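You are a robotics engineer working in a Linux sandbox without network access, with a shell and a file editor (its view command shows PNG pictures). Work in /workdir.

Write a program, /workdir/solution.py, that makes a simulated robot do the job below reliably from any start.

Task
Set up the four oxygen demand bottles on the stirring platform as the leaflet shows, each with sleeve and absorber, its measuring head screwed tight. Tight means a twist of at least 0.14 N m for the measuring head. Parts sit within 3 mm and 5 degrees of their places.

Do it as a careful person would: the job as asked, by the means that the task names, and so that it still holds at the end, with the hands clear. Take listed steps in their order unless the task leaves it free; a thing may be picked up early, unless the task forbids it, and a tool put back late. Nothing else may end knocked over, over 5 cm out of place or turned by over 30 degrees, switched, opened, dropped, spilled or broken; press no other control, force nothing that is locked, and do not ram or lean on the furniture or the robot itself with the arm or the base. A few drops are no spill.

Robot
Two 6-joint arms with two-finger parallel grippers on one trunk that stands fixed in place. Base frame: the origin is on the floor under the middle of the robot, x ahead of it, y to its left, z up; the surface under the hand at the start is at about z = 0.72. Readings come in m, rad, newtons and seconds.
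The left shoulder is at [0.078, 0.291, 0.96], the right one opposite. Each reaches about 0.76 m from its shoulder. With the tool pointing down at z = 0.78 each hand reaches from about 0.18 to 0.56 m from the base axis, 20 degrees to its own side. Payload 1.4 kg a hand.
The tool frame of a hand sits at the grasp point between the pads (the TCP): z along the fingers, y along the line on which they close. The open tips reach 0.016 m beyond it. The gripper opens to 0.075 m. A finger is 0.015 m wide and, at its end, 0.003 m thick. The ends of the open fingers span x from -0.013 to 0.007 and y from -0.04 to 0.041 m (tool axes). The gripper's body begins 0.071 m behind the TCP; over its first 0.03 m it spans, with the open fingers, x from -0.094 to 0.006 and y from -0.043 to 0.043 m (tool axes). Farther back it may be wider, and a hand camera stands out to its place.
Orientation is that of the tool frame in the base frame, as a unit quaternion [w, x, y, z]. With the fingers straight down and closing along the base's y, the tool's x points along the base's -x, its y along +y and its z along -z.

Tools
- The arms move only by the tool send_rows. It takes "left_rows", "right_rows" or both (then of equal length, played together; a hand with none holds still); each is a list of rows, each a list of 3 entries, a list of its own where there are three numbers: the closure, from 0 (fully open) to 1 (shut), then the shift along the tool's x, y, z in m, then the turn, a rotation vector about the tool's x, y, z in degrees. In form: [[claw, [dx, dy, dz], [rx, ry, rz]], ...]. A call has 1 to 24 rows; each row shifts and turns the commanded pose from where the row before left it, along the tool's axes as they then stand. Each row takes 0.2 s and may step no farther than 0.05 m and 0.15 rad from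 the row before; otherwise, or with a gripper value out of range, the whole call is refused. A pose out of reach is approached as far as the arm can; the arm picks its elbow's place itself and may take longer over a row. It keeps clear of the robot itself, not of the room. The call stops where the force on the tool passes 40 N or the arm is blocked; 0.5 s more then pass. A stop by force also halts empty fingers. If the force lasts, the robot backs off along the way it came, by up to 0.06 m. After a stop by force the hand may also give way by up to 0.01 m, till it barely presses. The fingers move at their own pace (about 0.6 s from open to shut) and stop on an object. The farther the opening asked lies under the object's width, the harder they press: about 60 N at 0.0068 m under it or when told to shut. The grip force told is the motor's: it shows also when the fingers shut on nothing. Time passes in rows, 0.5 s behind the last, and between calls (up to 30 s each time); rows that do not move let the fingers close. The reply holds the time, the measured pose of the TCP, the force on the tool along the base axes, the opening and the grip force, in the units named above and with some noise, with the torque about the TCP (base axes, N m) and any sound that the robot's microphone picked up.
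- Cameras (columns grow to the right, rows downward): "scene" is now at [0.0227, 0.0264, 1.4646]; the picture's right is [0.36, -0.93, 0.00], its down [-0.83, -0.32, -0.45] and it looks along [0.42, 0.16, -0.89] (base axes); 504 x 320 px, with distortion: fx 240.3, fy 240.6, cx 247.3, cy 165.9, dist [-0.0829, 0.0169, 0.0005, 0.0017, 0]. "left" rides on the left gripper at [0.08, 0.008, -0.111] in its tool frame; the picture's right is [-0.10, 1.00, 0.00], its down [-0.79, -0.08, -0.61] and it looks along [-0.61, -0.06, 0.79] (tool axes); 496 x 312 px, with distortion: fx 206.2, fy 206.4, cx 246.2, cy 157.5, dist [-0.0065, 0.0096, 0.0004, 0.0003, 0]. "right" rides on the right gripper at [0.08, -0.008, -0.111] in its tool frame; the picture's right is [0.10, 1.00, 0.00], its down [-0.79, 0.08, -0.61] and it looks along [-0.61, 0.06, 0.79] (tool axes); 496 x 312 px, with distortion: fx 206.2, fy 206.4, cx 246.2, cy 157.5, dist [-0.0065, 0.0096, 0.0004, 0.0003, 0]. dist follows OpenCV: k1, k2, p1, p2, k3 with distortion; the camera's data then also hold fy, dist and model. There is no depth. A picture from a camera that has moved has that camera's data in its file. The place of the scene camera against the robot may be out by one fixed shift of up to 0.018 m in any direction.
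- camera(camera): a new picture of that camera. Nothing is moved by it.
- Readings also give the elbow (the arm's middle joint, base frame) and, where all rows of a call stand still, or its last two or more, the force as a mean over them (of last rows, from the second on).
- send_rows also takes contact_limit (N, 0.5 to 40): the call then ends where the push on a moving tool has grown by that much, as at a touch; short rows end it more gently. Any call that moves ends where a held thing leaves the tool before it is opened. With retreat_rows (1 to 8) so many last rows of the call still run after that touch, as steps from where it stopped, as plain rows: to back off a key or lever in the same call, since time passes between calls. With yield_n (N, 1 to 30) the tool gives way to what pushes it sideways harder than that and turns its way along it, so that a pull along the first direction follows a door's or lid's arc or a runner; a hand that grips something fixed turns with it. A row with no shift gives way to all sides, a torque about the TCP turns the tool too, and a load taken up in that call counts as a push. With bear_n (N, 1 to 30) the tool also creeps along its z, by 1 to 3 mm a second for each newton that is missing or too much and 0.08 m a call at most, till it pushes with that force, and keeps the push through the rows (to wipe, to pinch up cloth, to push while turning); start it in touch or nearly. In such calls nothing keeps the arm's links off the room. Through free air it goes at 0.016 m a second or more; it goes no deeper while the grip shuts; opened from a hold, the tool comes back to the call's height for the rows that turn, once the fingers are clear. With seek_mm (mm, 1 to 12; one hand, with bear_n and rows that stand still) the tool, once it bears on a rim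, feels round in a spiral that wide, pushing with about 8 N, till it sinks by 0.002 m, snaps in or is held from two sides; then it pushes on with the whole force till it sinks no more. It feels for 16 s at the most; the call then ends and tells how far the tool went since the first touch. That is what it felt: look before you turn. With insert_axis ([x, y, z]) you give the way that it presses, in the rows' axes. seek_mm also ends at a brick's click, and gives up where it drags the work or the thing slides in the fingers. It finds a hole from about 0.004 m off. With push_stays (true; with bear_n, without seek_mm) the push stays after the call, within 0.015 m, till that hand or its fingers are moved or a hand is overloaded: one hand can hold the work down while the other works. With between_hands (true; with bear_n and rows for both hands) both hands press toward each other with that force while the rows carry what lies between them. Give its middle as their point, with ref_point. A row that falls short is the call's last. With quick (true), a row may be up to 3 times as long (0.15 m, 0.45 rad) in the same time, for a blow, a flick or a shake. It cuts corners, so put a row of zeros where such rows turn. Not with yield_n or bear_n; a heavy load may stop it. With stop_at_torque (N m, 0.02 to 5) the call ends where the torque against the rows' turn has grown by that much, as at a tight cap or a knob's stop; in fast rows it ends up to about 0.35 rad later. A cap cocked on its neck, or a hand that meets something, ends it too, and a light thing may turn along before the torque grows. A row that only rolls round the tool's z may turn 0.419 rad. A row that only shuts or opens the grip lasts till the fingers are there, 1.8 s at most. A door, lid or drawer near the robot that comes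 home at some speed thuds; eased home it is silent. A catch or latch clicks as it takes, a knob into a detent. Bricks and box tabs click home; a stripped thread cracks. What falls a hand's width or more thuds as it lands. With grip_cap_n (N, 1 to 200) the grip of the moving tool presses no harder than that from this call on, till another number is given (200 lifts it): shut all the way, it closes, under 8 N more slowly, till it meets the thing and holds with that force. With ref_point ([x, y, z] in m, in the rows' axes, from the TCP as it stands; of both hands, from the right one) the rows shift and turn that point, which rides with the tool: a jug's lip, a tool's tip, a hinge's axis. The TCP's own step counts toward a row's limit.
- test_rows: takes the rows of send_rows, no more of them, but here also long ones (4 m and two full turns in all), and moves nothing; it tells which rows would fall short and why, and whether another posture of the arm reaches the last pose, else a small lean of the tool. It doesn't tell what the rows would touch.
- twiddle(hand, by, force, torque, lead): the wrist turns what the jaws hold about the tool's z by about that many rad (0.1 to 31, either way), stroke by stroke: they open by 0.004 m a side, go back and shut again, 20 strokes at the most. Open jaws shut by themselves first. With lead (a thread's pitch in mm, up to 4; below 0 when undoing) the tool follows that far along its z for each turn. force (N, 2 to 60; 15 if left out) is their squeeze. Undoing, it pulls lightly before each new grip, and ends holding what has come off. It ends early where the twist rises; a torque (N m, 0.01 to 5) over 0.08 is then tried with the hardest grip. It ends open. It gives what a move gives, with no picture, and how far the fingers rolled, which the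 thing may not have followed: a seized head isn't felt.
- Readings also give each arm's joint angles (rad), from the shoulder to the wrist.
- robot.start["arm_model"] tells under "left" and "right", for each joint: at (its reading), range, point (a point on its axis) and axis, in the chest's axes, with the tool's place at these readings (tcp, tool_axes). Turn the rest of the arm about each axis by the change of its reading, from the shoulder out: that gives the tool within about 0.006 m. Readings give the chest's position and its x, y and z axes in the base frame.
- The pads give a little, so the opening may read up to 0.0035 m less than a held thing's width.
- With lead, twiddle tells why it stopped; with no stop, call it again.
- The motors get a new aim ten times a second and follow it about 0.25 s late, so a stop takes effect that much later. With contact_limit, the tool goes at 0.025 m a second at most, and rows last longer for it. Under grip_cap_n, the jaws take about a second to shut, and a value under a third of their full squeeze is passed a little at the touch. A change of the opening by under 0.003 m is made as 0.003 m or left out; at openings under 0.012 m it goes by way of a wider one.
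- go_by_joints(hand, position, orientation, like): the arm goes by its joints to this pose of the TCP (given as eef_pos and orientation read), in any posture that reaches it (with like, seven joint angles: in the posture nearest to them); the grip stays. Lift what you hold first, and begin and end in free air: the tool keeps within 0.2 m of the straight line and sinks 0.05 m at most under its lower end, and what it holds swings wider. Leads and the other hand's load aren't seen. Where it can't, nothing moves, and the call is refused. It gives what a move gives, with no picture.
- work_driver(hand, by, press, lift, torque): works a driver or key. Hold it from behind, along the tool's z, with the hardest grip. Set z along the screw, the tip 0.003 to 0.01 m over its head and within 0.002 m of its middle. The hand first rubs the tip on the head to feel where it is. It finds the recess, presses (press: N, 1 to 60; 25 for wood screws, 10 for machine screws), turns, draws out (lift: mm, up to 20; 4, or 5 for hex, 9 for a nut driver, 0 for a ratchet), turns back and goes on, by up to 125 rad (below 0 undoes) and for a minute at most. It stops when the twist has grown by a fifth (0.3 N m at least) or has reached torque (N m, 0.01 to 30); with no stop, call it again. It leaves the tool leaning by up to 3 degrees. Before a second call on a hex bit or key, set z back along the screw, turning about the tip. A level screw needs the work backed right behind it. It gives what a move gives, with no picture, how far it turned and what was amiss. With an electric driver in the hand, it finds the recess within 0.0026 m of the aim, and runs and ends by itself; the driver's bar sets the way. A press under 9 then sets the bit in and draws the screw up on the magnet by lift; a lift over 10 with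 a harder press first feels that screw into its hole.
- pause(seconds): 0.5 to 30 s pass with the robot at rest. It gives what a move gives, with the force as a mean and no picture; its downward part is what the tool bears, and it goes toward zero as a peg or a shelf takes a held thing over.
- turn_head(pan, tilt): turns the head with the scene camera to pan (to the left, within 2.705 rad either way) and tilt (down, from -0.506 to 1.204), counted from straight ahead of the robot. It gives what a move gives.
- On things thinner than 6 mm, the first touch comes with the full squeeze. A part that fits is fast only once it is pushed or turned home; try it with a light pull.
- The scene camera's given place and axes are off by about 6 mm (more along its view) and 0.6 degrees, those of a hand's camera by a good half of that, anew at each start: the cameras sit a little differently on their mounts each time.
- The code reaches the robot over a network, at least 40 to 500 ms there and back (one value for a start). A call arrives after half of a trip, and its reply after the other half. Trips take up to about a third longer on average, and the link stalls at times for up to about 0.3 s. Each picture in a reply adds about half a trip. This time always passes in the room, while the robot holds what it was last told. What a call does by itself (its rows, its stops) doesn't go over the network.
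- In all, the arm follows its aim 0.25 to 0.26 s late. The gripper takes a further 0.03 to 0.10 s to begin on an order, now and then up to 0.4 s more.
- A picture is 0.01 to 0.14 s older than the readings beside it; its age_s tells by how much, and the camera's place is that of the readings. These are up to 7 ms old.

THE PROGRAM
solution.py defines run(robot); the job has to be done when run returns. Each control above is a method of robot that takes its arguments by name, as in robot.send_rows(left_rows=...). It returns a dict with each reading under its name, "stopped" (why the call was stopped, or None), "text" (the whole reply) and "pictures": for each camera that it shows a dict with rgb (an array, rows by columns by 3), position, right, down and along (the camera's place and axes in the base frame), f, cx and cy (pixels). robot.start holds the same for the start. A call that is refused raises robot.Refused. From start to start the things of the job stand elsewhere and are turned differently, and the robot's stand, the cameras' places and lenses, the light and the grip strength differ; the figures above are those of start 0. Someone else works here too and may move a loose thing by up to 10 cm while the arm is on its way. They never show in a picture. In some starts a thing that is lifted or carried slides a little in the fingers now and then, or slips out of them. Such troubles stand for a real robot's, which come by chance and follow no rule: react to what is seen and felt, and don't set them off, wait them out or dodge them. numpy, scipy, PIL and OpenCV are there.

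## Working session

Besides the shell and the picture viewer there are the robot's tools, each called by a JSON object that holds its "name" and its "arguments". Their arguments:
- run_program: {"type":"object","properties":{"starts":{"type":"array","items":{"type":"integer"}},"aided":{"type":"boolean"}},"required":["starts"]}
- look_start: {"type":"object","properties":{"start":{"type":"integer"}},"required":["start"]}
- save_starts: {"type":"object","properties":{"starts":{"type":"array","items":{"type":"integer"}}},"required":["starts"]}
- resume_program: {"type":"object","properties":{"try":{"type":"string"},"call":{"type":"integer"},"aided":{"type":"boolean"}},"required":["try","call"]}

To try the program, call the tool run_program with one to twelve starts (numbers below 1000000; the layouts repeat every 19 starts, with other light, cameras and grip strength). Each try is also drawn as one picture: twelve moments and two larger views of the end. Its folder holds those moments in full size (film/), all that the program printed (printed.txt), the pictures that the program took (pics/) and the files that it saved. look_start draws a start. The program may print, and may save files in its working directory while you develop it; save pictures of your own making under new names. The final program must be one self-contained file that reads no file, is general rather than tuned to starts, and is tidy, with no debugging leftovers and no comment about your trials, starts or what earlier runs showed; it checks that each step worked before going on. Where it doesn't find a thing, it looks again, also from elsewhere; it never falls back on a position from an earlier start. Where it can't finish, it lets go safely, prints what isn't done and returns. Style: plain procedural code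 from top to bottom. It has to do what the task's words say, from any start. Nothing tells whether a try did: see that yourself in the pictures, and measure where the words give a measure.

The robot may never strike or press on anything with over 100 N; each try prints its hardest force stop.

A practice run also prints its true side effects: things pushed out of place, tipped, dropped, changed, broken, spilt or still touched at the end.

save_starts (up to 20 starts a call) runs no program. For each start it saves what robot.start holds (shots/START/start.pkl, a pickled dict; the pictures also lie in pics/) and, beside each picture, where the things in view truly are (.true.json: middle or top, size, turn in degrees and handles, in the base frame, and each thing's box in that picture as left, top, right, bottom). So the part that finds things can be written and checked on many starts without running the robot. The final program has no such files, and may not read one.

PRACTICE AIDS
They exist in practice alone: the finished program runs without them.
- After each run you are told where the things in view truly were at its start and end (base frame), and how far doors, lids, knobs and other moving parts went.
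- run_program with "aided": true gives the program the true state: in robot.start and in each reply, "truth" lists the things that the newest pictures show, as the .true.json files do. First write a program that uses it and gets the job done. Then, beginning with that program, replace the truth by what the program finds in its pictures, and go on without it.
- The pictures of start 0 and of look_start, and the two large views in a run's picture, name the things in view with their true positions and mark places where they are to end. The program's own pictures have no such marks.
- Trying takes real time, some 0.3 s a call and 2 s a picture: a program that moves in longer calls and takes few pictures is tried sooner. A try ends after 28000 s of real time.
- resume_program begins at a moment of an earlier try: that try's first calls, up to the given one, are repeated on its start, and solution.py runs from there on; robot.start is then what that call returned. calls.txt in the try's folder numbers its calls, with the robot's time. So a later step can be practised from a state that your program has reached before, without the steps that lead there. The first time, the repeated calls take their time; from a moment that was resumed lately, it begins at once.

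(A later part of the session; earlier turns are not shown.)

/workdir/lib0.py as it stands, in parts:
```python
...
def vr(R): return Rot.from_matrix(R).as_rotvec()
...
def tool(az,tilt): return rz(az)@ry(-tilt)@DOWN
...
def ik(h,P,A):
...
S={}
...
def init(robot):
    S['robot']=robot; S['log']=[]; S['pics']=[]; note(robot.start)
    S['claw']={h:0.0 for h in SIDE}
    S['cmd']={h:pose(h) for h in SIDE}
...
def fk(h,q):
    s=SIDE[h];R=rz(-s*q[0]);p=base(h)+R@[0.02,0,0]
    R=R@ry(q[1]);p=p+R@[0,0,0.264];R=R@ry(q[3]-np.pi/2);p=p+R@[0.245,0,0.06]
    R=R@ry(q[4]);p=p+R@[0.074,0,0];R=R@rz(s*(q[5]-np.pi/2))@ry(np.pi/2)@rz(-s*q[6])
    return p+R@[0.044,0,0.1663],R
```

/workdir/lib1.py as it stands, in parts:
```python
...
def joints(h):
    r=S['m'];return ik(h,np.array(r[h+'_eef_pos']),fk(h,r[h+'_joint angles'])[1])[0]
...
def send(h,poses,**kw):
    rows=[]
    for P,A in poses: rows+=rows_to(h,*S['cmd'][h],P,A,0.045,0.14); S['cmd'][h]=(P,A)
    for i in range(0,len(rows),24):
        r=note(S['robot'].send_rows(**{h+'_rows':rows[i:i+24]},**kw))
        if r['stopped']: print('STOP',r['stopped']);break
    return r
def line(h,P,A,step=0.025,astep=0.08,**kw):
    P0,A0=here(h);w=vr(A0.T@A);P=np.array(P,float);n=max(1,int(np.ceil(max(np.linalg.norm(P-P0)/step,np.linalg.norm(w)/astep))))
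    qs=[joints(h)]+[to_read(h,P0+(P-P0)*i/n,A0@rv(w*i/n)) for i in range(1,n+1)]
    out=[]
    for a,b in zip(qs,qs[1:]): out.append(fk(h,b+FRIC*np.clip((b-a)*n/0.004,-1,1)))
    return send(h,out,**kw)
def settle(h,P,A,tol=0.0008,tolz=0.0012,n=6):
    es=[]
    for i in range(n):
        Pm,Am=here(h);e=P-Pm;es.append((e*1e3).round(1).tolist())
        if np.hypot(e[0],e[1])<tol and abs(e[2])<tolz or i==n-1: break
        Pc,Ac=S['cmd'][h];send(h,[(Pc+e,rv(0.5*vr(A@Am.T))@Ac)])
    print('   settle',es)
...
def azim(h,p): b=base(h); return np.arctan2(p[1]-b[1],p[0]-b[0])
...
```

```bash
cd /workdir && grep -v "stops so far: ., the hardest at .. N'\]" runs/008_start3/printed.txt | cut -c1-150 | head -60; cat > t10.py <<'E'
from lib0 import *
exec(open('lib1.py').read())
out=pickle.load(open('runs/008_start3/stiff.pkl','rb'))
def jac(h,q):
    P,A=fk(h,q);Jm=[]
    for j in J:
        d=q.copy();d[j]+=1e-6;p,a=fk(h,d);Jm.append(np.r_[p-P,vr(a@A.T)]/1e-6)
    return np.array(Jm).T
for i,(tag,q,qc,F,T) in enumerate(out):
    if i%22<7:
        tau=-jac('left',q).T@np.r_[F,T];e=(qc-q)[J]
        print(tag,'e',np.degrees(e).round(1),'tau',tau.round(2))
E
python3 t10.py
```

```text
   settle [[2.9, -1.6, 0.7], [1.9, -0.8, 1.9], [-1.2, 0.6, 0.1], [-1.6, 0.6, 0.0], [1.5, 0.4, 1.6], [3.7, -0.3, 1.9]]
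[0, 0, -5] left call 9 t 11.0 P [0.2989 0.2497 0.7373] F [-1.5, 0.0, 1.5] T [-0.04, 0.04, 0.0] op 0.0 39.0
[0, 0, -10] left call 10 t 12.2 P [0.2991 0.2495 0.7361] F [-2.7, 0.9, 5.7] T [-0.03, -0.03, 0.03] op 0.0 39.3
[0, 0, -20] left call 11 t 13.5 P [0.2991 0.2496 0.7356] F [-2.8, 1.0, 15.4] T [-0.07, -0.03, 0.01] op 0.0 39.1
[0, 0, -30] left call 12 t 14.8 P [0.2993 0.2494 0.7351] F [-3.1, 1.5, 26.0] T [-0.23, -0.24, 0.04] op 0.0 39.3
[0, 0, -40] left call 13 t 16.1 P [0.2982 0.2498 0.7333] F [-1.1, 0.8, 32.3] T [-0.24, -0.33, 0.02] op 0.0 39.6
   >> ['stops so far: 1, the hardest at 43 N', 'stopped in row 2 (left hand): the force on the tool passed its limit at 43 N (the readings are from af
STOP stopped in row 2 (left hand): the force on the tool passed its limit at 43 N (the readings are from after the stop); the commanded pose is now th
[0, 0, -50] left call 14 t 17.1 P [0.2919 0.251  0.7372] F [0.1, 0.7, 2.3] T [0.0, 0.07, -0.01] op 0.0 0.1
[0, 10, -50] left call 15 t 18.4 P [0.2948 0.2533 0.7364] F [1.2, -2.3, 4.3] T [0.02, 0.05, -0.02] op 0.0 0.0
[0, 20, -50] left call 16 t 19.7 P [0.2943 0.255  0.7366] F [0.4, -5.9, 4.8] T [-0.01, 0.03, 0.03] op 0.0 0.1
[0, -20, -50] left call 17 t 21.0 P [0.2939 0.244  0.7366] F [-1.2, 4.7, 5.6] T [-0.02, -0.02, -0.04] op 0.0 0.1
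[0, 0, -50] left call 18 t 22.2 P [0.2946 0.2478 0.7365] F [1.1, -1.3, 6.6] T [-0.01, 0.0, 0.0] op 0.0001 0.6
[-15, 0, -50] left call 19 t 23.5 P [0.2929 0.2473 0.7363] F [2.5, -1.1, 5.6] T [-0.07, -0.03, -0.04] op 0.0001 0.6
[-30, 0, -50] left call 20 t 24.8 P [0.2904 0.2465 0.7365] F [4.4, 0.5, 4.6] T [-0.11, 0.07, -0.03] op 0.0 0.0
[0, 0, -30] left call 21 t 26.1 P [0.2982 0.2474 0.7538] F [-2.8, -0.6, 0.4] T [0.02, -0.01, 0.04] op 0.0 0.0
[0, 0, -10] left call 22 t 27.3 P [0.2959 0.249  0.7684] F [0.2, 0.0, -1.9] T [0.03, -0.05, 0.02] op 0.0 0.0
[0, 0, 10] left call 23 t 28.6 P [0.297  0.249  0.7894] F [-0.3, -1.0, -1.1] T [-0.05, -0.02, 0.02] op 0.0 0.1
   >> ['stops so far: 2, the hardest at 43 N', 'stopped in row 1 (left hand): the force on the tool passed its limit at 40 N (the readings are from af
STOP stopped in row 1 (left hand): the force on the tool passed its limit at 40 N (the readings are from after the stop); the commanded pose is now th
   settle [[2.5, -1.5, -39.0], [-2.5, 1.9, -19.7], [-17.9, 7.7, -18.4], [-22.1, 9.1, -16.9], [-22.2, 9.3, -14.8], [-32.0, 6.9, -12.5]]
[0, 0, -5] left call 39 t 52.6 P [0.3986 0.1906 0.7516] F [-0.9, 0.3, 18.5] T [-0.11, -0.13, -0.03] op 0.0 0.0
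   >> ['stops so far: 3, the hardest at 43 N', 'stopped in row 3 (left hand): the force on the tool passed its limit at 40 N (the readings are from af
STOP stopped in row 3 (left hand): the force on the tool passed its limit at 40 N (the readings are from after the stop); the commanded pose is now th
[0, 0, -10] left call 40 t 53.8 P [0.4142 0.1877 0.7584] F [1.1, 0.4, 0.2] T [0.03, -0.14, 0.03] op 0.0 0.1
[0, 0, -20] left call 41 t 55.1 P [0.4154 0.187  0.7496] F [-1.0, 0.9, 4.4] T [0.03, -0.02, -0.01] op 0.0 0.0
[0, 0, -30] left call 42 t 56.4 P [0.4217 0.1843 0.7447] F [-1.5, 2.2, 5.5] T [0.02, 0.06, -0.05] op 0.0 0.0
[0, 0, -40] left call 43 t 57.7 P [0.4307 0.1811 0.7381] F [-1.0, 0.3, 5.8] T [-0.02, 0.06, -0.03] op 0.0 0.0
[0, 0, -50] left call 44 t 59.0 P [0.4372 0.1787 0.7336] F [-1.1, 1.5, 6.7] T [-0.01, 0.11, -0.03] op 0.0 0.1
[0, 10, -50] left call 45 t 60.2 P [0.4389 0.1814 0.733 ] F [-0.2, -1.8, 5.5] T [0.04, 0.17, 0.08] op 0.0001 0.5
[0, 20, -50] left call 46 t 61.5 P [0.4391 0.1892 0.7322] F [-0.3, -2.1, 4.8] T [-0.02, 0.05, 0.08] op 0.0 0.0
[0, -20, -50] left call 47 t 62.8 P [0.4375 0.1796 0.7333] F [-3.7, 7.2, 6.8] T [-0.09, 0.0, -0.09] op 0.0 0.1
[0, 0, -50] left call 48 t 64.1 P [0.4378 0.1824 0.733 ] F [-2.2, 0.8, 6.3] T [0.06, 0.07, 0.06] op 0.0 0.0
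[-15, 0, -50] left call 49 t 65.4 P [0.432  0.1793 0.7332] F [1.9, 1.0, 5.2] T [-0.01, 0.18, -0.01] op 0.0 0.1
[-30, 0, -50] left call 50 t 66.7 P [0.429  0.1768 0.7399] F [3.3, 1.9, 15.5] T [0.72, 2.3, -0.32] op 0.0 0.1
[0, 0, -30] left call 51 t 68.0 P [0.4201 0.1815 0.7365] F [-1.1, -0.9, -1.8] T [0.05, -0.07, 0.03] op 0.0 0.1
[0, 0, -10] left call 52 t 69.2 P [0.4052 0.1861 0.7471] F [1.8, -0.6, -2.5] T [0.01, -0.05, 0.0] op 0.0 0.0
[0, 0, 10] left call 53 t 70.5 P [0.3957 0.1901 0.7638] F [1.0, -0.9, -4.1] T [-0.05, -0.06, -0.02] op 0.0 0.0
   >> ['stops so far: 4, the hardest at 43 N', 'stopped in row 5 (left hand): the force on the tool passed its limit at 40 N (the readings are from af
STOP stopped in row 5 (left hand): the force on the tool passed its limit at 40 N (the readings are from after the stop); the commanded pose is now th
   >> ['stops so far: 5, the hardest at 46 N', 'stopped in row 2 (left hand): the force on the tool passed its limit at 46 N (the readings are from af
STOP stopped in row 2 (left hand): the force on the tool passed its limit at 46 N (the readings are from after the stop); the commanded pose is now th
   >> ['stops so far: 6, the hardest at 46 N', 'stopped in row 2 (left hand): the force on the tool passed its limit at 46 N (the readings are from af
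STOP stopped in row 2 (left hand): the force on the tool passed its limit at 46 N (the readings are from after the stop); the commanded pose is now th
   settle [[-42.1, 16.0, -204.3], [-81.8, 30.8, -8.6], [-61.7, 21.4, -32.9], [-57.4, 20.9, -20.9], [-64.8, 22.5, -32.9], [-69.6, 25.8, -9.5]]
[0, 0, -5] left call 70 t 104.4 P [0.5898 0.224  0.7496] F [-3.7, 1.7, 6.4] T [0.0, 0.84, -0.13] op 0.0 0.0
[0, 0, -10] left call 71 t 105.7 P [0.5943 0.2232 0.7495] F [-5.0, 0.7, 7.3] T [0.04, 0.9, -0.15] op 0.0 0.0
[0, 0, -20] left call 72 t 107.0 P [0.5986 0.2219 0.7438] F [-9.7, 3.4, 13.3] T [0.1, 1.89, -0.19] op 0.0 0.0
[0, 0, -30] left call 73 t 108.2 P [0.6023 0.2213 0.7384] F [-12.1, 4.1, 17.9] T [0.17, 2.62, -0.31] op 0.0 0.0
[0, 0, -40] left call 74 t 109.5 P [0.6054 0.2208 0.7359] F [-23.7, 6.3, 25.3] T [0.14, 1.76, -0.23] op 0.0 0.1
   >> ['stops so far: 7, the hardest at 46 N', 'stopped in row 2 (left hand): the force on the tool passed its limit at 40 N (the readings are from af
STOP stopped in row 2 (left hand): the force on the tool passed its limit at 40 N (the readings are from after the stop); the commanded pose is now th
[0, 0, -50] left call 75 t 110.5 P [0.6059 0.2212 0.7374] F [-0.5, -0.1, 1.1] T [0.11, 0.33, 0.08] op 0.0 0.0
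[0, 10, -50] left call 76 t 111.7 P [0.606  0.2237 0.737 ] F [-4.9, -0.5, 2.6] T [0.05, 0.13, 0.14] op 0.0 0.1
[0, 20, -50] left call 77 t 113.2 P [0.6065 0.2253 0.7369] F [-3.5, -2.8, 3.6] T [0.09, 0.23, 0.18] op 0.0 0.1
[0, -20, -50] left call 78 t 114.4 P [0.6058 0.2196 0.7382] F [3.6, 4.1, -2.5] T [-0.16, -0.28, -0.51] op 0.0 0.0
[0, 0, -50] left call 79 t 115.7 P [0.6057 0.2211 0.7376] F [-1.0, -0.8, 1.0] T [0.09, 0.08, 0.05] op 0.0 0.1
[-15, 0, -50] left call 80 t 117.0 P [0.6048 0.2194 0.739 ] F [1.2, 0.1, 8.7] T [0.25, 2.06, -0.07] op 0.0 0.0
[-30, 0, -50] left call 81 t 118.2 P [0.6037 0.2177 0.7423] F [-1.0, 2.2, 16.0] T [0.36, 3.27, -0.31] op 0.0 0.1
[0, 0, -30] left call 82 t 119.5 P [0.5941 0.2241 0.7461] F [3.1, -1.5, -2.8] T [0.06, -0.08, 0.04] op 0.0 0.0
free e [ 0.2 -0.5 -0.4  0.4  0.1  0.2] tau [ 0.36 -0.31 -0.07  0.13 -0.16  0.  ]
[0, 0, -5] e [ 0.2  0.4 -0.2 -0.   0.1  0.2] tau [-0.08 -0.02 -0.55 -0.45  0.1  -0.01]
[0, 0, -10] e [ 0.2  1.1 -0.2 -0.8  0.1  0.1] tau [ 0.11  0.69 -0.72 -0.9  -0.06 -0.02]
[0, 0, -20] e [ 0.2  3.   0.1 -3.2  0.1  0.1] tau [ 0.11  2.86  0.11 -1.36 -0.11  0.02]
[0, 0, -30] e [ 0.1  4.4  0.9 -6.2  0.1  0.1] tau [ 0.24  5.41  1.08 -1.78 -0.15  0.02]
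[0, 0, -40] e [ 0.2  5.8  1.4 -8.8  0.1  0.1] tau [ 0.16  7.36  2.53 -1.6  -0.18  0.04]
[0, 0, -50] e [  0.2   8.1   1.7 -13.5   0.3   0.2] tau [ 0.16  0.42  0.08 -0.22 -0.12  0.05]
free e [ 0.6 27.1 -1.2 -3.9  0.9  0.6] tau [-0.51  5.55  3.28  2.43  0.17 -0.1 ]
[0, 0, -5] e [ 0.6 26.8 -1.4 -1.7  0.9  0.7] tau [-0.03  6.27  3.64  2.75 -0.07  0.02]
[0, 0, -10] e [ 0.6 26.9 -1.3  2.1  0.2  1. ] tau [ 0.3   0.37  0.55  0.32 -0.19  0.07]
[0, 0, -20] e [ 0.6 27.6 -1.5  1.   0.3  1. ] tau [ 0.2   1.32  0.41  0.49 -0.14  0.07]
[0, 0, -30] e [ 0.5 27.9 -1.8  1.8  0.2  1. ] tau [ 0.58  1.48  0.17  0.45 -0.28  0.12]
[0, 0, -40] e [ 0.6 27.7 -1.3  2.5  0.4  1.1] tau [-0.04  1.89  0.72  0.73  0.    0.01]
[0, 0, -50] e [ 0.6 28.  -1.6  3.7  0.4  1.1] tau [ 0.41  2.11  0.64  0.77 -0.18  0.06]
free e [-12.5  49.8   0.8   7.6  10.9 -20.2] tau [-0.12  0.63  0.58 -0.27  0.   -0.11]
[0, 0, -5] e [-12.5  50.8  -0.5   8.   10.8 -20.2] tau [ 0.48  1.68 -0.29 -0.2  -0.02  0.01]
[0, 0, -10] e [-12.6  51.3  -0.5   7.5  10.8 -20.2] tau [-0.17  1.88 -0.46 -0.26  0.17  0.  ]
[0, 0, -20] e [-12.6  52.5  -0.2   4.2  10.8 -20.2] tau [ 0.87  2.98 -1.43 -1.01 -0.08  0.05]
[0, 0, -30] e [-12.7  53.5  -0.3   1.2  10.6 -20.2] tau [ 0.94  4.14 -1.64 -1.45 -0.02  0.12]
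[0, 0, -40] e [-12.8  54.9  -1.4   0.2  10.4 -20. ] tau [ 1.28  6.35 -2.82 -1.31 -0.27  0.2 ]
[0, 0, -50] e [-12.7  57.2  -4.    0.3  10.5 -19.6] tau [-0.02  0.14 -0.17 -0.23 -0.07  0.01]
```

```bash
cd /workdir && cat > e6.py <<'E'
def run(robot):
    init(robot); h='left'; out=[]
    p=[0.55,0.15]
    A=tool(azim(h,p),np.radians(35));P=np.array([*p,0.93])
    line(h,P,A);settle(h,P,A)
    q0=ik(h,*S['cmd'][h])[0]
    for k in list(range(0,24))+list(range(24,-24,-1))+list(range(-24,0)):
        q=q0+np.radians([0.04,0.08,0,0.05,0.05,0.05,0.05])*k
        send(h,[fk(h,q)]);out.append((q,joints(h)))
    pickle.dump(out,open('stiff.pkl','wb'))
E
cat lib0.py lib1.py e6.py > solution.py
```

```text
(no output)
```

{"name": "run_program", "arguments": {"starts": [3], "aided": true}}

```text
start 3: the program ran to its end; ended at 93 s after 102 calls; force stops 0; side effects: none; picture: runs/009_start3/film.png
truly, at the start (base frame, m): stirring platform middle [0.521, 0.054, 0.741], turned -91.0 degrees; oxygen demand bottle middle [0.694, 0.385, 0.782], turned -129.0 degrees; rubber sleeve middle [0.363, 0.016, 0.743], turned -117.0 degrees; absorber capsule middle [0.4, -0.059, 0.752], turned -109.0 degrees; oxygen demand bottle middle [0.476, 0.333, 0.782], turned 84.0 degrees; rubber sleeve middle [0.545, 0.458, 0.743], turned -144.0 degrees; absorber capsule middle [0.386, -0.099, 0.752], turned -109.0 degrees; oxygen demand bottle middle [0.46, 0.432, 0.782], turned 119.0 degrees; rubber sleeve middle [0.422, 0.01, 0.743], turned 90.0 degrees; absorber capsule middle [0.372, -0.138, 0.752], turned -109.0 degrees; oxygen demand bottle middle [0.66, 0.127, 0.782], turned 75.0 degrees; rubber sleeve middle [0.298, -0.102, 0.743], turned 77.0 degrees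; absorber capsule middle [0.359, -0.178, 0.752], turned -109.0 degrees; measuring head middle [0.396, -0.297, 0.747], turned 153.0 degrees; measuring head middle [0.542, -0.209, 0.747], turned 75.0 degrees; measuring head middle [0.716, -0.278, 0.747], turned 68.0 degrees
truly, at the end (base frame, m): stirring platform middle [0.521, 0.054, 0.741], turned -91.0 degrees; oxygen demand bottle middle [0.694, 0.385, 0.782], turned -129.0 degrees; rubber sleeve middle [0.363, 0.016, 0.743], turned -117.0 degrees; absorber capsule middle [0.4, -0.059, 0.752], turned -109.0 degrees; oxygen demand bottle middle [0.476, 0.333, 0.782], turned 84.0 degrees; rubber sleeve middle [0.545, 0.458, 0.743], turned -144.0 degrees; absorber capsule middle [0.386, -0.099, 0.752], turned -109.0 degrees; oxygen demand bottle middle [0.46, 0.432, 0.782], turned 119.0 degrees; rubber sleeve middle [0.422, 0.01, 0.743], turned 90.0 degrees; absorber capsule middle [0.372, -0.138, 0.752], turned -109.0 degrees; oxygen demand bottle middle [0.66, 0.127, 0.782], turned 75.0 degrees; rubber sleeve middle [0.298, -0.102, 0.743], turned 77.0 degrees; absorber capsule middle [0.359, -0.178, 0.752], turned -109.0 degrees; measuring head middle [0.396, -0.297, 0.747], turned 153.0 degrees; measuring head middle [0.542, -0.209, 0.747], turned 75.0 degrees; measuring head middle [0.716, -0.278, 0.747], turned 68.0 degrees
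   settle [[2.1, 1.1, 2.5], [-2.0, 0.3, 0.0], [-1.7, 1.4, -0.2], [-1.0, -0.3, 2.1], [-0.3, -0.1, 3.5], [1.2, -0.7, 3.7]]
```

```bash
cd /workdir && cat > t11.py <<'E'
import pickle,numpy as np,cv2
o=pickle.load(open('runs/009_start3/stiff.pkl','rb'));J=[0,1,3,4,5,6]
qc=np.degrees([a[0][J] for a in o]);q=np.degrees([a[1][J] for a in o]);q-=qc[0];qc-=qc[0].copy()
im=np.full((600,1200,3),255,np.uint8)
for j in range(6):
    ox,oy=(j%3)*400,(j//3)*300+150;s=140/abs(qc[:,j]).max()
    for i in range(len(q)):
        cv2.circle(im,(ox+4*i+5,int(oy-s*qc[i,j])),1,(0,0,255),-1);cv2.circle(im,(ox+4*i+5,int(oy-s*q[i,j])),2,(0,0,0),-1)
    cv2.putText(im,f'j{j} range {abs(qc[:,j]).max():.2f}',(ox+200,oy-130),0,.5,(0,0,0))
cv2.imwrite('v/a.png',im)
np.set_printoptions(precision=2,suppress=True,linewidth=200)
for j in range(6): print(j,(qc-q)[12:24,j],(qc-q)[56:72,j])
E
python3 t11.py
```

```text
0 [0.11 0.13 0.09 0.09 0.15 0.23 0.23 0.08 0.1  0.19 0.34 0.18] [-0.31 -0.35 -0.29 -0.32 -0.36 -0.39 -0.41 -0.44 -0.47 -0.41 -0.5  -0.45 -0.41 -0.47 -0.47 -0.46]
1 [0.3  0.45 0.26 0.36 0.46 0.64 0.72 0.8  0.89 0.89 0.93 0.69] [-1.03 -1.01 -0.8  -0.84 -0.94 -0.68 -0.66 -0.76 -0.73 -0.9  -1.01 -1.08 -0.93 -0.92 -1.   -0.67]
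2 [-0.35 -0.57  0.05 -0.04 -0.48 -0.66 -0.59 -0.57 -0.55 -0.43 -0.75 -0.32] [ 0.07 -0.17 -0.24 -0.3  -0.28 -0.33 -0.46 -0.49 -0.24 -0.02  0.16  0.15 -0.06 -0.3  -0.27 -0.14]
3 [ 0.31  0.62 -0.33 -0.05  0.31  0.32  0.34  0.32  0.37  0.33  0.5  -0.14] [-0.32 -0.17  0.03 -0.05 -0.16  0.08  0.14  0.08 -0.09 -0.27 -0.4  -0.5  -0.05  0.12 -0.02  0.15]
4 [ 0.22  0.26  0.01 -0.08 -0.01  0.17  0.2  -0.02  0.02  0.21  0.26  0.22] [-0.39 -0.44 -0.03 -0.15 -0.19 -0.24 -0.28 -0.32 -0.36 -0.3  -0.5  -0.22 -0.34 -0.4  -0.43 -0.36]
5 [0.23 0.27 0.01 0.02 0.09 0.17 0.19 0.27 0.31 0.4  0.44 0.41] [-0.28 -0.33 -0.12 -0.26 -0.3  -0.35 -0.38 -0.42 -0.46 -0.41 -0.62 -0.28 -0.27 -0.34 -0.36 -0.41]
```

View /workdir/v/a.png

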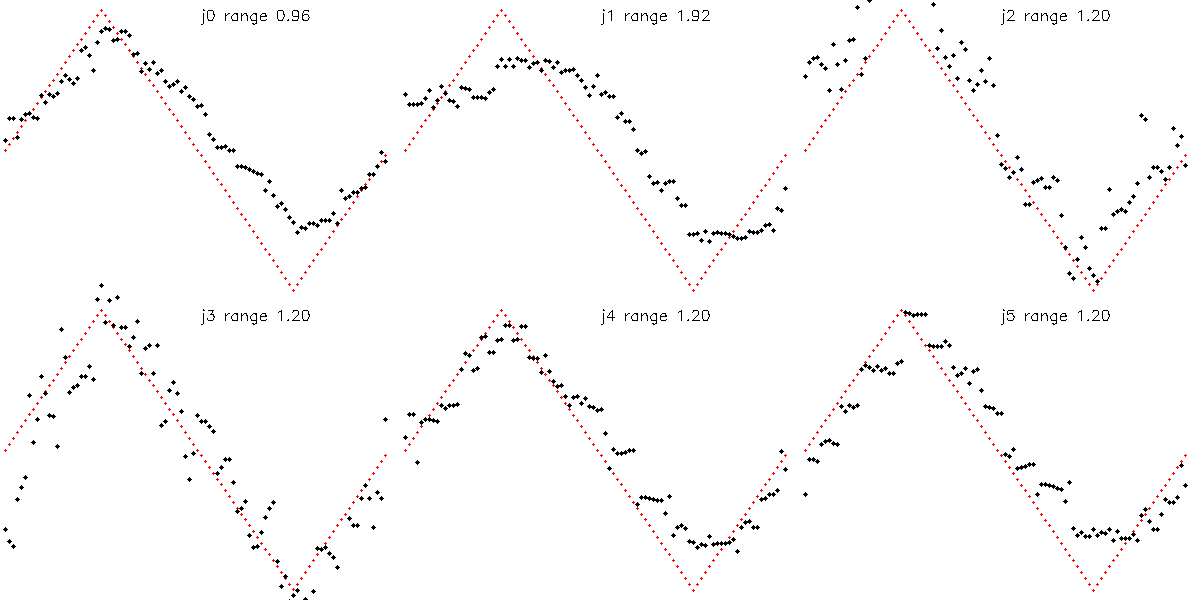

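```bash
cd /workdir && cat > lib2.py <<'E'
import numpy as np, pickle, time
import cv2
from scipy.spatial.transform import Rotation as Rot
np.set_printoptions(precision=4,suppress=True,linewidth=200)
SIDE={'left':1.0,'right':-1.0}
UP=np.array([0,0,1.])
def rv(v): return Rot.from_rotvec(np.asarray(v,float)).as_matrix()
def vr(R): return Rot.from_matrix(R).as_rotvec()
def rz(a): return rv([0,0,a])
def ry(a): return rv([0,a,0])
def rx(a): return rv([a,0,0])
DOWN=np.diag([-1.0,1.0,-1.0])
def tool(az,tilt): return rz(az)@ry(-tilt)@DOWN
def quat(q): return Rot.from_quat([q[1],q[2],q[3],q[0]]).as_matrix()
def base(h): return np.array([0.06,0.3*SIDE[h],0.96])
def azim(h,p): b=base(h); return np.arctan2(p[1]-b[1],p[0]-b[0])
def ik(h,P,A):
    w5=P-0.1663*A[:,2]-0.044*A[:,0]-base(h)
    psi=np.arctan2(w5[1],w5[0]); B=rz(-psi)@A; z=B[:,2]
    phi=np.arctan2(-z[2],z[0])
    if phi<-np.pi/2: phi+=2*np.pi
    dl=np.arcsin(np.clip(z[1],-1,1))
    C=(ry(phi)@rz(dl)@ry(np.pi/2)).T@B
    roll=np.arctan2(C[1,0],C[0,0])
    r=np.hypot(w5[0],w5[1])-0.02-0.074*np.cos(phi); u=w5[2]+0.074*np.sin(phi)
    d=np.hypot(r,u); l1,l2,off=0.264,0.25224,0.24017
    bend=np.arccos(np.clip((d*d-l1*l1-l2*l2)/(2*l1*l2),-1,1))
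    q1=np.arctan2(r,u)-np.arctan2(l2*np.sin(bend),l1+l2*np.cos(bend))
    s=SIDE[h]
    return np.array([-s*psi,q1,bend+off,phi-q1-bend-off+np.pi/2,np.pi/2+s*dl,-s*roll])
def fk(h,q):
    s=SIDE[h];R=rz(-s*q[0]);p=base(h)+R@[0.02,0,0]
    R=R@ry(q[1]);p=p+R@[0,0,0.264];R=R@ry(q[2]-np.pi/2);p=p+R@[0.245,0,0.06]
    R=R@ry(q[3]);p=p+R@[0.074,0,0];R=R@rz(s*(q[4]-np.pi/2))@ry(np.pi/2)@rz(-s*q[5])
    return p+R@[0.044,0,0.1663],R
def jac(h,q,off=np.zeros(3)):
    P,A=fk(h,q);out=[]
    for d in np.eye(6)*1e-6:
        p,a=fk(h,q+d);out.append(np.r_[p+a@off-P-A@off,vr(a@A.T)]/1e-6)
    return np.array(out).T
CAL={'left':np.r_[np.radians([-0.4,0.1,0.1,-0.4,-2.1,3.5]),.0016,-.0002,-.004,.0012,.0076,-.0023],
     'right':np.r_[np.radians([-0.2,0.1,0.1,-2.4,-0.6,-0.6]),.0015,.0002,-.0028,-.0085,-.0006,.0014]}
FRIC=np.radians([0.25,0.7,0.3,0.2,0.22,0.22]);STIFF=np.array([80,80,80,10,10,10.])
def to_true(h,q):
    c=CAL[h];P,A=fk(h,q+c[:6]);return P+A@c[6:9]+c[9:12],A
def to_read(h,P,A):
    c=CAL[h];return ik(h,P-A@c[6:9]-c[9:12],A)-c[:6]
S={'log':[],'pics':[]};ARM={h:{'claw':0.0,'load':0.0,'bias':np.zeros(6)} for h in SIDE}
def note(r):
    S['r']=r
    if 'time_s' in r:
        S['m']=r
        for h in SIDE:
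            q=np.delete(r[h+'_joint angles'],2);Jm=jac(h,q)[:3]
            ARM[h]['q']=q+Jm.T@np.linalg.solve(Jm@Jm.T+0.1**2*np.eye(3),r[h+'_eef_pos']-fk(h,q)[0])
            if 'cmd' not in ARM[h] or 'now the measured' in r['text'] and h in (r['stopped'] or ''): ARM[h]['cmd']=fk(h,ARM[h]['q'])
    S['log'].append({k:v for k,v in r.items() if k not in('pictures','arm_model')})
    ex=[l for l in r['text'].split('\n') if not any(l.startswith(k) for k in ['time_s','left_','right_','chest','head pan','taken','stops so']) and 'allow a turn' not in l and 'bottle' not in l]
    if ex: print('   >>',ex)
    return r
def init(robot): S['robot']=robot;note(robot.start)
def snap(cam,tag=''):
    r=note(S['robot'].camera(camera=cam)); p=dict(r['pictures'][cam]); p['cam']=cam;p['tag']=tag;p['read']=dict(S['m'],pictures=None,arm_model=None);p['truth']=r.get('truth'); S['pics'].append(p); return p
def save(): pickle.dump({'log':S['log'],'pics':S['pics'],'start':S['robot'].start},open('data.pkl','wb'))
def here(h): return to_true(h,ARM[h]['q'])
def play(h,qs,**kw):
    rows=[];ends=[];P0,A0=ARM[h]['cmd']
    for q in qs:
        P,A=fk(h,q);w=vr(A0.T@A);n=int(max(np.linalg.norm(P-P0)/0.048,np.linalg.norm(w)/0.145))+1
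        for i in range(n):
            rows.append([ARM[h]['claw'],((A0@rv(w*i/n)).T@(P-P0)/n).tolist(),np.degrees(w/n).tolist()]);ends.append((P0+(P-P0)*(i+1)/n,A0@rv(w*(i+1)/n)))
        P0,A0=P,A
    for i in range(0,len(rows),24):
        ARM[h]['cmd']=ends[:i+24][-1]
        r=note(S['robot'].send_rows(**{h+'_rows':rows[i:i+24]},**kw))
        if r['stopped']: break
    return r
def sag(h,q,down): return jac(h,q)[2]*(ARM[h]['load']-down)/STIFF
def follow(h,qs,down=0.0,**kw):
    a=ARM[h];last=a['q'];s=np.clip((ik(h,*a['cmd'])-last-sag(h,last,a.get('down',0))-a['bias'])/FRIC,-1,1);out=[];d0=a.get('down',0)
    for i,q in enumerate(qs):
        s=np.clip(s+(q-last)/0.002,-1,1);last=q;out.append(q+FRIC*s+sag(h,q,d0+(down-d0)*(i+1)/len(qs))+a['bias'])
    a['down']=down
    return play(h,out,**kw)
def line(h,P,A,step=0.025,astep=0.08,n=1,**kw):
    P0,A0=here(h);w=vr(A0.T@A);P=np.array(P,float);n=max(n,int(np.ceil(max(np.linalg.norm(P-P0)/step,np.linalg.norm(w)/astep))))
    return follow(h,[to_read(h,P0+(P-P0)*i/n,A0@rv(w*i/n)) for i in range(1,n+1)],**kw)
def settle(h,P,A,off=np.zeros(3),tol=0.0007,tolz=0.0025,n=10):
    a=ARM[h];es=[];goal=to_read(h,P,A)
    for i in range(n):
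        Pm,Am=here(h);e=P+A@off-Pm-Am@off;es.append((e*1e3).round(1).tolist());q=a['q'];Jm=jac(h,q,off)
        if np.hypot(e[0],e[1])<tol and abs(e[2])<tolz or i==n-1: break
        dq=np.zeros(6);dq[3:5]=np.linalg.solve(Jm[:2,3:5],e[:2])
        if abs(e[2]-Jm[2]@dq)>tolz or abs(q+dq-goal)[3:5].max()>0.02 or abs(q-goal)[5]>0.015:
            dq=goal-q;dq[:3]*=abs(dq[:3])>0.002
        s=np.clip((ik(h,*a['cmd'])-q-sag(h,q,0)-a['bias'])/FRIC,-1,1)
        move=abs(dq)>0.0012;qc=ik(h,*a['cmd'])
        new=np.where(move,qc+0.8*dq+FRIC*(np.sign(dq)-s)*0.8,qc)
        play(h,[(qc+new)/2,new])
    a['bias']=ik(h,*a['cmd'])-a['q']-sag(h,a['q'],0);a['bias']-=np.clip(a['bias'],-FRIC,FRIC)
    print('   settle',len(es),es[0],es[-1])
def force(h):
    a=ARM[h];q=a['q'];return np.linalg.solve(jac(h,q).T,STIFF*(ik(h,*a['cmd'])-q))
def st(h,tag):
    r=S['m'];P,A=here(h)
    print(tag,h[0],'#',len(S['log'])-1,'P',P,'F',r[h+'_ft_force'],'T',r[h+'_wrist_torque'],'mine',force(h)[[2,5]].round(2),'op',r[h+'_opening'],r[h+'_grasp_force'])
def claw(h,c,**kw):
    ARM[h]['claw']=c;note(S['robot'].send_rows(**{h+'_rows':[[c,[0,0,0],[0,0,0]]]},**kw))
def tr(near,rad=0.04,cam='scene',quiet=False):
    snap(cam);o=[]
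    for t in S['r'].get('truth',[]):
        if np.hypot(t['centre'][0]-near[0],t['centre'][1]-near[1])<rad and 'plat' not in t['name']: o.append(t)
    if not quiet: print('     T',[(t['name'][-4:],t['centre'],t['yaw'],t['tilt'],t['foot_top_z'][0]) for t in o])
    return o
def tcp_for(p,ztip,tilt,az):
    A=tool(az,tilt);c=np.array([0.0067*np.sin(tilt)-0.002*np.cos(tilt),0,0.012])
    low=0.016*np.cos(tilt)+0.0067*np.sin(tilt)
    P=np.array([p[0],p[1],0])-A@c;P[2]=ztip+low;return P,A
def pick(h,P,A,cap,opn,load,zs):
    ARM[h]['claw']=opn
    line(h,[P[0],P[1],zs],A);line(h,P+UP*0.03,A);settle(h,P+UP*0.03,A,tol=0.002)
    line(h,P,A,0.01);settle(h,P,A,tolz=0.0015);claw(h,1,grip_cap_n=cap);st(h,'grip');g=here(h);ARM[h]['load']=load
    line(h,P+UP*0.035,A,0.008);line(h,[P[0],P[1],zs],A);ARM[h]['bias']*=0
    return g
def insert(h,name,dst,zfoot,tilt,off,pre,depth,zs,hh):
    A=tool(azim(h,dst),tilt);F=np.array([dst[0],dst[1],zfoot]);P=F-A@off
    line(h,[P[0],P[1],zs],A);line(h,P+UP*(pre+0.01),A,0.015);settle(h,P+UP*(pre+0.01),A,off)
    for k in range(2):
        t=[t for t in tr(dst) if name in t['name']]
        if t:
            t=max(t,key=lambda t:t['centre'][2]);Pm,Am=here(h);f=np.r_[t['centre'][:2],t['centre'][2]-hh];print('   off was',off,'now',Am.T@(f-Pm));off=Am.T@(f-Pm);P=F-A@off
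        settle(h,P+UP*pre,A,off,tolz=0.0015)
    snap(h,'pre')
    for d in depth:
        line(h,P+UP*d,A,0.003);Pm,Am=here(h);st(h,f'down{d} err {((Pm+Am@off-F-UP*d)*1e3).round(1)}')
    snap(h,'placed');tr(dst)
    return P,A,off
E
cat > e7.py <<'E'
def run(robot):
    init(robot)
    line('right',[0.15,-0.58,1.0],tool(-0.8,0))
    ring=[np.array([0.521,0.054,0.748])+rz(np.radians(-91))@[x*0.088,0,0] for x in(-1.5,-.5,.5,1.5)]
    h='left';R=ring[1];t=np.radians(30)
    src=np.array([0.476,0.333,0.72]);g=pick(h,src+UP*0.072,tool(azim(h,src),t),40,0,2.5,0.95)
    P,A,off=insert(h,'bottle',R,0.748,t,g[1].T@(src-g[0]),0.02,[0.012,0.006,0.0,-0.003],0.95,0.0625)
    ARM[h]['load']=0;line(h,here(h)[0],A,n=2);claw(h,0);line(h,P+UP*0.1,A,0.01);b=tr(R)[0];R=np.array(b['centre']);zb=b['foot_top_z'][0]
    src=np.array([0.363,0.016,0.72]);g=pick(h,*tcp_for(src,0.72+0.039,t,azim(h,src)),5,0.3,0,0.96)
    P,A,off=insert(h,'sleeve',R,zb+0.125-0.034,t,g[1].T@(src-g[0]),0.04,[0.03,0.02,0.01,0.0,-0.003],0.96,0.023)
    claw(h,0.5);line(h,P+UP*0.04,A,0.01);tr(R);snap(h,'after')
    src=np.array([0.400,-0.059,0.727]);g=pick(h,*tcp_for(src,0.777-0.012,t,azim(h,src)),10,0.5,0,0.98)
    P,A,off=insert(h,'caps',R,zb+0.125+0.012,t,g[1].T@(src-g[0]),0.004,[-0.004,-0.012,-0.025,-0.035],0.98,0.025)
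    claw(h,0.6);line(h,P+UP*0.0,A,0.01);tr(R);snap(h,'after')
    line(h,P+UP*0.05,A);line('left',[0.15,0.58,1.0],tool(0.8,0))
    h='right';t=np.radians(42)
    src=np.array([0.396,-0.297,0.72]);g=pick(h,src+UP*0.038,tool(azim(h,src),t),40,0,0.6,0.99)
    P,A,off=insert(h,'head',R,zb+0.125,t,g[1].T@(src-g[0]),0.028,[0.015,0.005,0.0,-0.004,-0.008,-0.012],0.99,0.027)
    save()
E
cat lib2.py e7.py > solution.py
```

```text
(no output)
```

{"name": "run_program", "arguments": {"starts": [3], "aided": true}}

```text
start 3: the program ran to its end; ended at 204 s after 165 calls; force stops 0; side effects: bod head0 is still touched; picture: runs/010_start3/film.png
truly, at the start (base frame, m): stirring platform middle [0.521, 0.054, 0.741], turned -91.0 degrees; oxygen demand bottle middle [0.694, 0.385, 0.782], turned -129.0 degrees; rubber sleeve middle [0.363, 0.016, 0.743], turned -117.0 degrees; absorber capsule middle [0.4, -0.059, 0.752], turned -109.0 degrees; oxygen demand bottle middle [0.476, 0.333, 0.782], turned 84.0 degrees; rubber sleeve middle [0.545, 0.458, 0.743], turned -144.0 degrees; absorber capsule middle [0.386, -0.099, 0.752], turned -109.0 degrees; oxygen demand bottle middle [0.46, 0.432, 0.782], turned 119.0 degrees; rubber sleeve middle [0.422, 0.01, 0.743], turned 90.0 degrees; absorber capsule middle [0.372, -0.138, 0.752], turned -109.0 degrees; oxygen demand bottle middle [0.66, 0.127, 0.782], turned 75.0 degrees; rubber sleeve middle [0.298, -0.102, 0.743], turned 77.0 degrees; absorber capsule middle [0.359, -0.178, 0.752], turned -109.0 degrees; measuring head middle [0.396, -0.297, 0.747], turned 153.0 degrees; measuring head middle [0.542, -0.209, 0.747], turned 75.0 degrees; measuring head middle [0.716, -0.278, 0.747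], turned 68.0 degrees
truly, at the end (base frame, m): stirring platform middle [0.521, 0.054, 0.741], turned -91.0 degrees; oxygen demand bottle middle [0.694, 0.385, 0.782], turned -129.0 degrees; rubber sleeve middle [0.523, 0.099, 0.862], turned -92.0 degrees; absorber capsule middle [0.524, 0.1, 0.868], turned -88.0 degrees; oxygen demand bottle middle [0.522, 0.099, 0.811], turned 56.0 degrees; rubber sleeve middle [0.545, 0.458, 0.743], turned -144.0 degrees; absorber capsule middle [0.387, -0.097, 0.752], turned -110.0 degrees; oxygen demand bottle middle [0.46, 0.432, 0.782], turned 119.0 degrees; rubber sleeve middle [0.422, 0.01, 0.743], turned 90.0 degrees; absorber capsule middle [0.373, -0.137, 0.752], turned -110.0 degrees; oxygen demand bottle middle [0.66, 0.127, 0.782], turned 75.0 degrees; rubber sleeve middle [0.298, -0.102, 0.743], turned 77.0 degrees; absorber capsule middle [0.359, -0.176, 0.752], turned -110.0 degrees; measuring head middle [0.523, 0.099, 0.894], turned -166.0 degrees; measuring head middle [0.598, -0.383, 0.747], turned 13.0 degrees; measuring head middle [0.542, -0.209, 0.747], turned 75.0 degrees
[-0.8 -0.1 -0.8] l # 112 P [0.5166 0.1028 0.9126] F [-1.2, -0.2, 0.3] T [-0.02, 0.04, -0.04] mine [-2.78 -0.13] op 0.011 12.2
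down-0.035 err [-0.1  0.7 -0.1] l # 113 P [0.5172 0.1036 0.9033] F [1.5, -1.3, 1.1] T [0.02, 0.04, 0.03] mine [-3.2  -0.11] op 0.011 11.4
     T [('eeve', [0.522, 0.099, 0.862], -97.0, 0, 0.839), ('sule', [0.522, 0.099, 0.875], -86.0, 1, 0.85), ('ttle', [0.522, 0.098, 0.81], 56.0, 0, 0.748)]
     T [('eeve', [0.522, 0.099, 0.862], -97.0, 0, 0.839), ('sule', [0.522, 0.099, 0.868], -91.0, 0, 0.843), ('ttle', [0.522, 0.098, 0.81], 56.0, 0, 0.748)]
   settle 2 [2.2, 1.9, 1.6] [1.3, 0.9, 2.1]
   settle 5 [2.7, -0.1, 2.9] [0.6, -0.3, 1.5]
grip r # 131 P [ 0.3955 -0.2964  0.7565] F [-1.3, -1.6, 1.0] T [-0.02, -0.08, 0.02] mine [-2.68  0.08] op 0.0512 36.0
   settle 5 [1.7, 1.1, -2.9] [0.1, -0.4, -0.8]
     T [('eeve', [0.522, 0.099, 0.862], -97.0, 0, 0.839), ('sule', [0.522, 0.099, 0.868], -91.0, 0, 0.843), ('ttle', [0.522, 0.098, 0.81], 56.0, 0, 0.748), ('head', [0.521, 0.097, 0.936], -167.0, 1, 0.909)]
   off was [ 0.0241 -0.0005  0.0275] now [ 0.0272 -0.001   0.0284]
   settle 8 [1.0, 1.0, -8.0] [0.5, -0.3, 0.3]
     T [('eeve', [0.522, 0.099, 0.862], -97.0, 0, 0.839), ('sule', [0.522, 0.099, 0.868], -91.0, 0, 0.843), ('ttle', [0.522, 0.098, 0.81], 56.0, 0, 0.748), ('head', [0.521, 0.099, 0.927], -166.0, 1, 0.9)]
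   off was [ 0.0272 -0.001   0.0284] now [ 0.0275 -0.0001  0.029 ]
   settle 9 [1.0, -1.0, 1.0] [-0.2, -0.5, -0.1]
down0.015 err [-0.4  0.  -0.5] r # 158 P [0.5224 0.0988 0.9275] F [4.5, 4.1, -0.5] T [-0.03, 0.04, 0.0] mine [1.35 0.02] op 0.0512 35.8
down0.005 err [-1.   1.3  1.8] r # 159 P [0.5218 0.1001 0.9198] F [8.5, 6.8, 1.3] T [-0.01, 0.08, 0.04] mine [-3.03  0.05] op 0.0512 35.7
down0.0 err [ 0.8 -1.   0.6] r # 160 P [0.5236 0.0979 0.9136] F [6.3, 6.3, 0.3] T [0.03, 0.04, -0.03] mine [-1.53  0.03] op 0.0512 36.1
down-0.004 err [-0.   1.4  3.6] r # 161 P [0.5226 0.1002 0.9126] F [5.8, 4.4, -0.5] T [-0.04, 0.06, 0.02] mine [-5.89  0.02] op 0.0512 36.2
down-0.008 err [2.  0.1 4.5] r # 162 P [0.5245 0.0988 0.9095] F [3.5, 3.0, -0.2] T [-0.01, 0.07, -0.01] mine [-7.03  0.03] op 0.0512 36.5
down-0.012 err [0.3 1.4 6.1] r # 163 P [0.5229 0.0999 0.9071] F [5.5, 4.9, 1.4] T [-0.06, 0.08, 0.01] mine [-4.55 -0.05] op 0.0512 35.5
     T [('eeve', [0.523, 0.099, 0.862], -92.0, 0, 0.839), ('sule', [0.524, 0.1, 0.868], -88.0, 0, 0.843), ('ttle', [0.522, 0.099, 0.811], 56.0, 0, 0.748), ('head', [0.523, 0.099, 0.894], -166.0, 0, 0.867)]
```

```bash
cd /workdir && head -40 runs/010_start3/printed.txt | cut -c1-220
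```

```text
   settle 2 [-0.5, 2.4, -0.3] [0.7, 0.8, 1.3]
   settle 7 [1.6, -0.5, 1.6] [-0.0, -0.3, 0.9]
grip l # 12 P [0.476  0.3334 0.7911] F [2.7, 0.3, 0.0] T [0.0, 0.01, 0.03] mine [3.04 0.12] op 0.0547 35.4
   settle 6 [-0.1, 1.0, -0.7] [0.4, -0.2, 2.2]
     T [('ttle', [0.522, 0.099, 0.836], 56.0, 1, 0.772)]
   off was [ 0.0357 -0.0001  0.0615] now [0.0366 0.0009 0.0636]
   settle 3 [-0.2, -1.0, -5.5] [0.2, -0.6, -0.9]
     T [('ttle', [0.521, 0.098, 0.832], 56.0, 1, 0.769)]
   off was [0.0366 0.0009 0.0636] now [0.0365 0.0001 0.0629]
   settle 2 [0.8, -0.0, -1.5] [-0.3, 0.5, 0.7]
down0.012 err [ 0.1 -0.4  0.5] l # 28 P [0.5217 0.0974 0.8333] F [-1.6, 0.4, -0.3] T [0.04, 0.06, 0.01] mine [0.73 0.03] op 0.0547 35.2
down0.006 err [0.2 0.5 0.3] l # 29 P [0.5221 0.0984 0.8271] F [-2.1, 0.7, -0.9] T [0.0, 0.0, 0.02] mine [0.05 0.01] op 0.0547 35.1
down0.0 err [-0.  -1.3  1. ] l # 30 P [0.5219 0.0966 0.8217] F [1.3, -0.7, -0.2] T [0.09, 0.06, 0.03] mine [-0.39  0.02] op 0.0547 35.6
down-0.003 err [0.4 0.6 3.6] l # 31 P [0.5223 0.0983 0.8214] F [-2.3, -0.2, -0.4] T [-0.03, 0.09, 0.02] mine [-1.74 -0.01] op 0.0547 35.7
     T [('ttle', [0.522, 0.098, 0.811], 56.0, 1, 0.748)]
     T [('ttle', [0.522, 0.098, 0.81], 56.0, 0, 0.748)]
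   settle 2 [2.4, -1.5, 0.3] [0.6, -1.6, 1.8]
   settle 6 [2.8, -0.7, 2.3] [-0.4, -0.1, 1.0]
grip l # 47 P [0.3587 0.0192 0.7751] F [-0.3, 0.7, 1.4] T [0.04, 0.02, -0.02] mine [-2.39  0.02] op 0.0164 5.3
   settle 2 [0.8, -0.3, -0.9] [-0.7, -0.1, -0.3]
     T [('eeve', [0.521, 0.095, 0.913], -97.0, 1, 0.89), ('ttle', [0.522, 0.098, 0.81], 56.0, 0, 0.748)]
   off was [0.0225 0.001  0.0506] now [ 0.0224 -0.0025  0.0498]
   settle 8 [1.0, 3.0, -11.0] [-0.6, -0.1, 1.2]
     T [('eeve', [0.523, 0.098, 0.902], -97.0, 2, 0.878), ('ttle', [0.522, 0.098, 0.81], 56.0, 0, 0.748)]
   off was [ 0.0224 -0.0025  0.0498] now [ 0.0214 -0.0025  0.049 ]
   settle 10 [-1.0, -0.0, 0.0] [-0.5, 0.7, -1.5]
down0.03 err [-0.7 -0.7 -0.7] l # 72 P [0.5169 0.102  0.9215] F [3.1, -1.2, 0.8] T [0.03, 0.04, -0.02] mine [-0.25  0.06] op 0.0164 5.4
down0.02 err [-0.3  0.5 -0.6] l # 73 P [0.5172 0.1031 0.9115] F [-7.1, 2.5, -1.1] T [0.0, -0.1, -0.03] mine [-1.    0.09] op 0.0164 5.5
down0.01 err [-0.1 -0.1 -0.8] l # 74 P [0.5175 0.1026 0.9014] F [0.8, -0.3, 0.7] T [0.0, 0.06, 0.01] mine [-2.27  0.02] op 0.0164 5.5
down0.0 err [ 0.2 -0.4  0.3] l # 75 P [0.5177 0.1023 0.8925] F [-0.9, -0.4, 1.3] T [0.05, 0.1, 0.01] mine [-2.92 -0.01] op 0.0164 5.5
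down-0.003 err [ 2.7 -1.2  3.3] l # 76 P [0.5197 0.1016 0.8923] F [2.4, 0.2, 5.8] T [0.05, 0.07, 0.02] mine [-3.73 -0.06] op 0.0164 5.1
     T [('eeve', [0.524, 0.099, 0.862], -96.0, 1, 0.839), ('ttle', [0.523, 0.098, 0.811], 56.0, 1, 0.748)]
     T [('eeve', [0.522, 0.099, 0.862], -96.0, 0, 0.839), ('ttle', [0.522, 0.098, 0.81], 56.0, 0, 0.748)]
   settle 2 [0.1, 2.1, -2.8] [1.3, -0.5, 1.0]
   settle 8 [0.7, -2.0, 0.0] [0.3, -0.2, -0.7]
grip l # 94 P [ 0.3964 -0.0558  0.7832] F [0.1, -0.1, 0.4] T [0.01, -0.01, -0.03] mine [ 0.88 -0.01] op 0.011 11.7
   settle 6 [2.3, -1.5, 3.7] [-0.3, -0.0, -1.8]
     T [('eeve', [0.522, 0.099, 0.862], -96.0, 0, 0.839), ('sule', [0.522, 0.096, 0.928], -86.0, 1, 0.903), ('ttle', [0.522, 0.098, 0.81], 56.0, 0, 0.748)]
   off was [0.0236 0.0005 0.0512] now [ 0.022  -0.0015  0.0496]
   settle 3 [0.0, 2.0, -14.0] [0.1, 0.6, -0.4]
```

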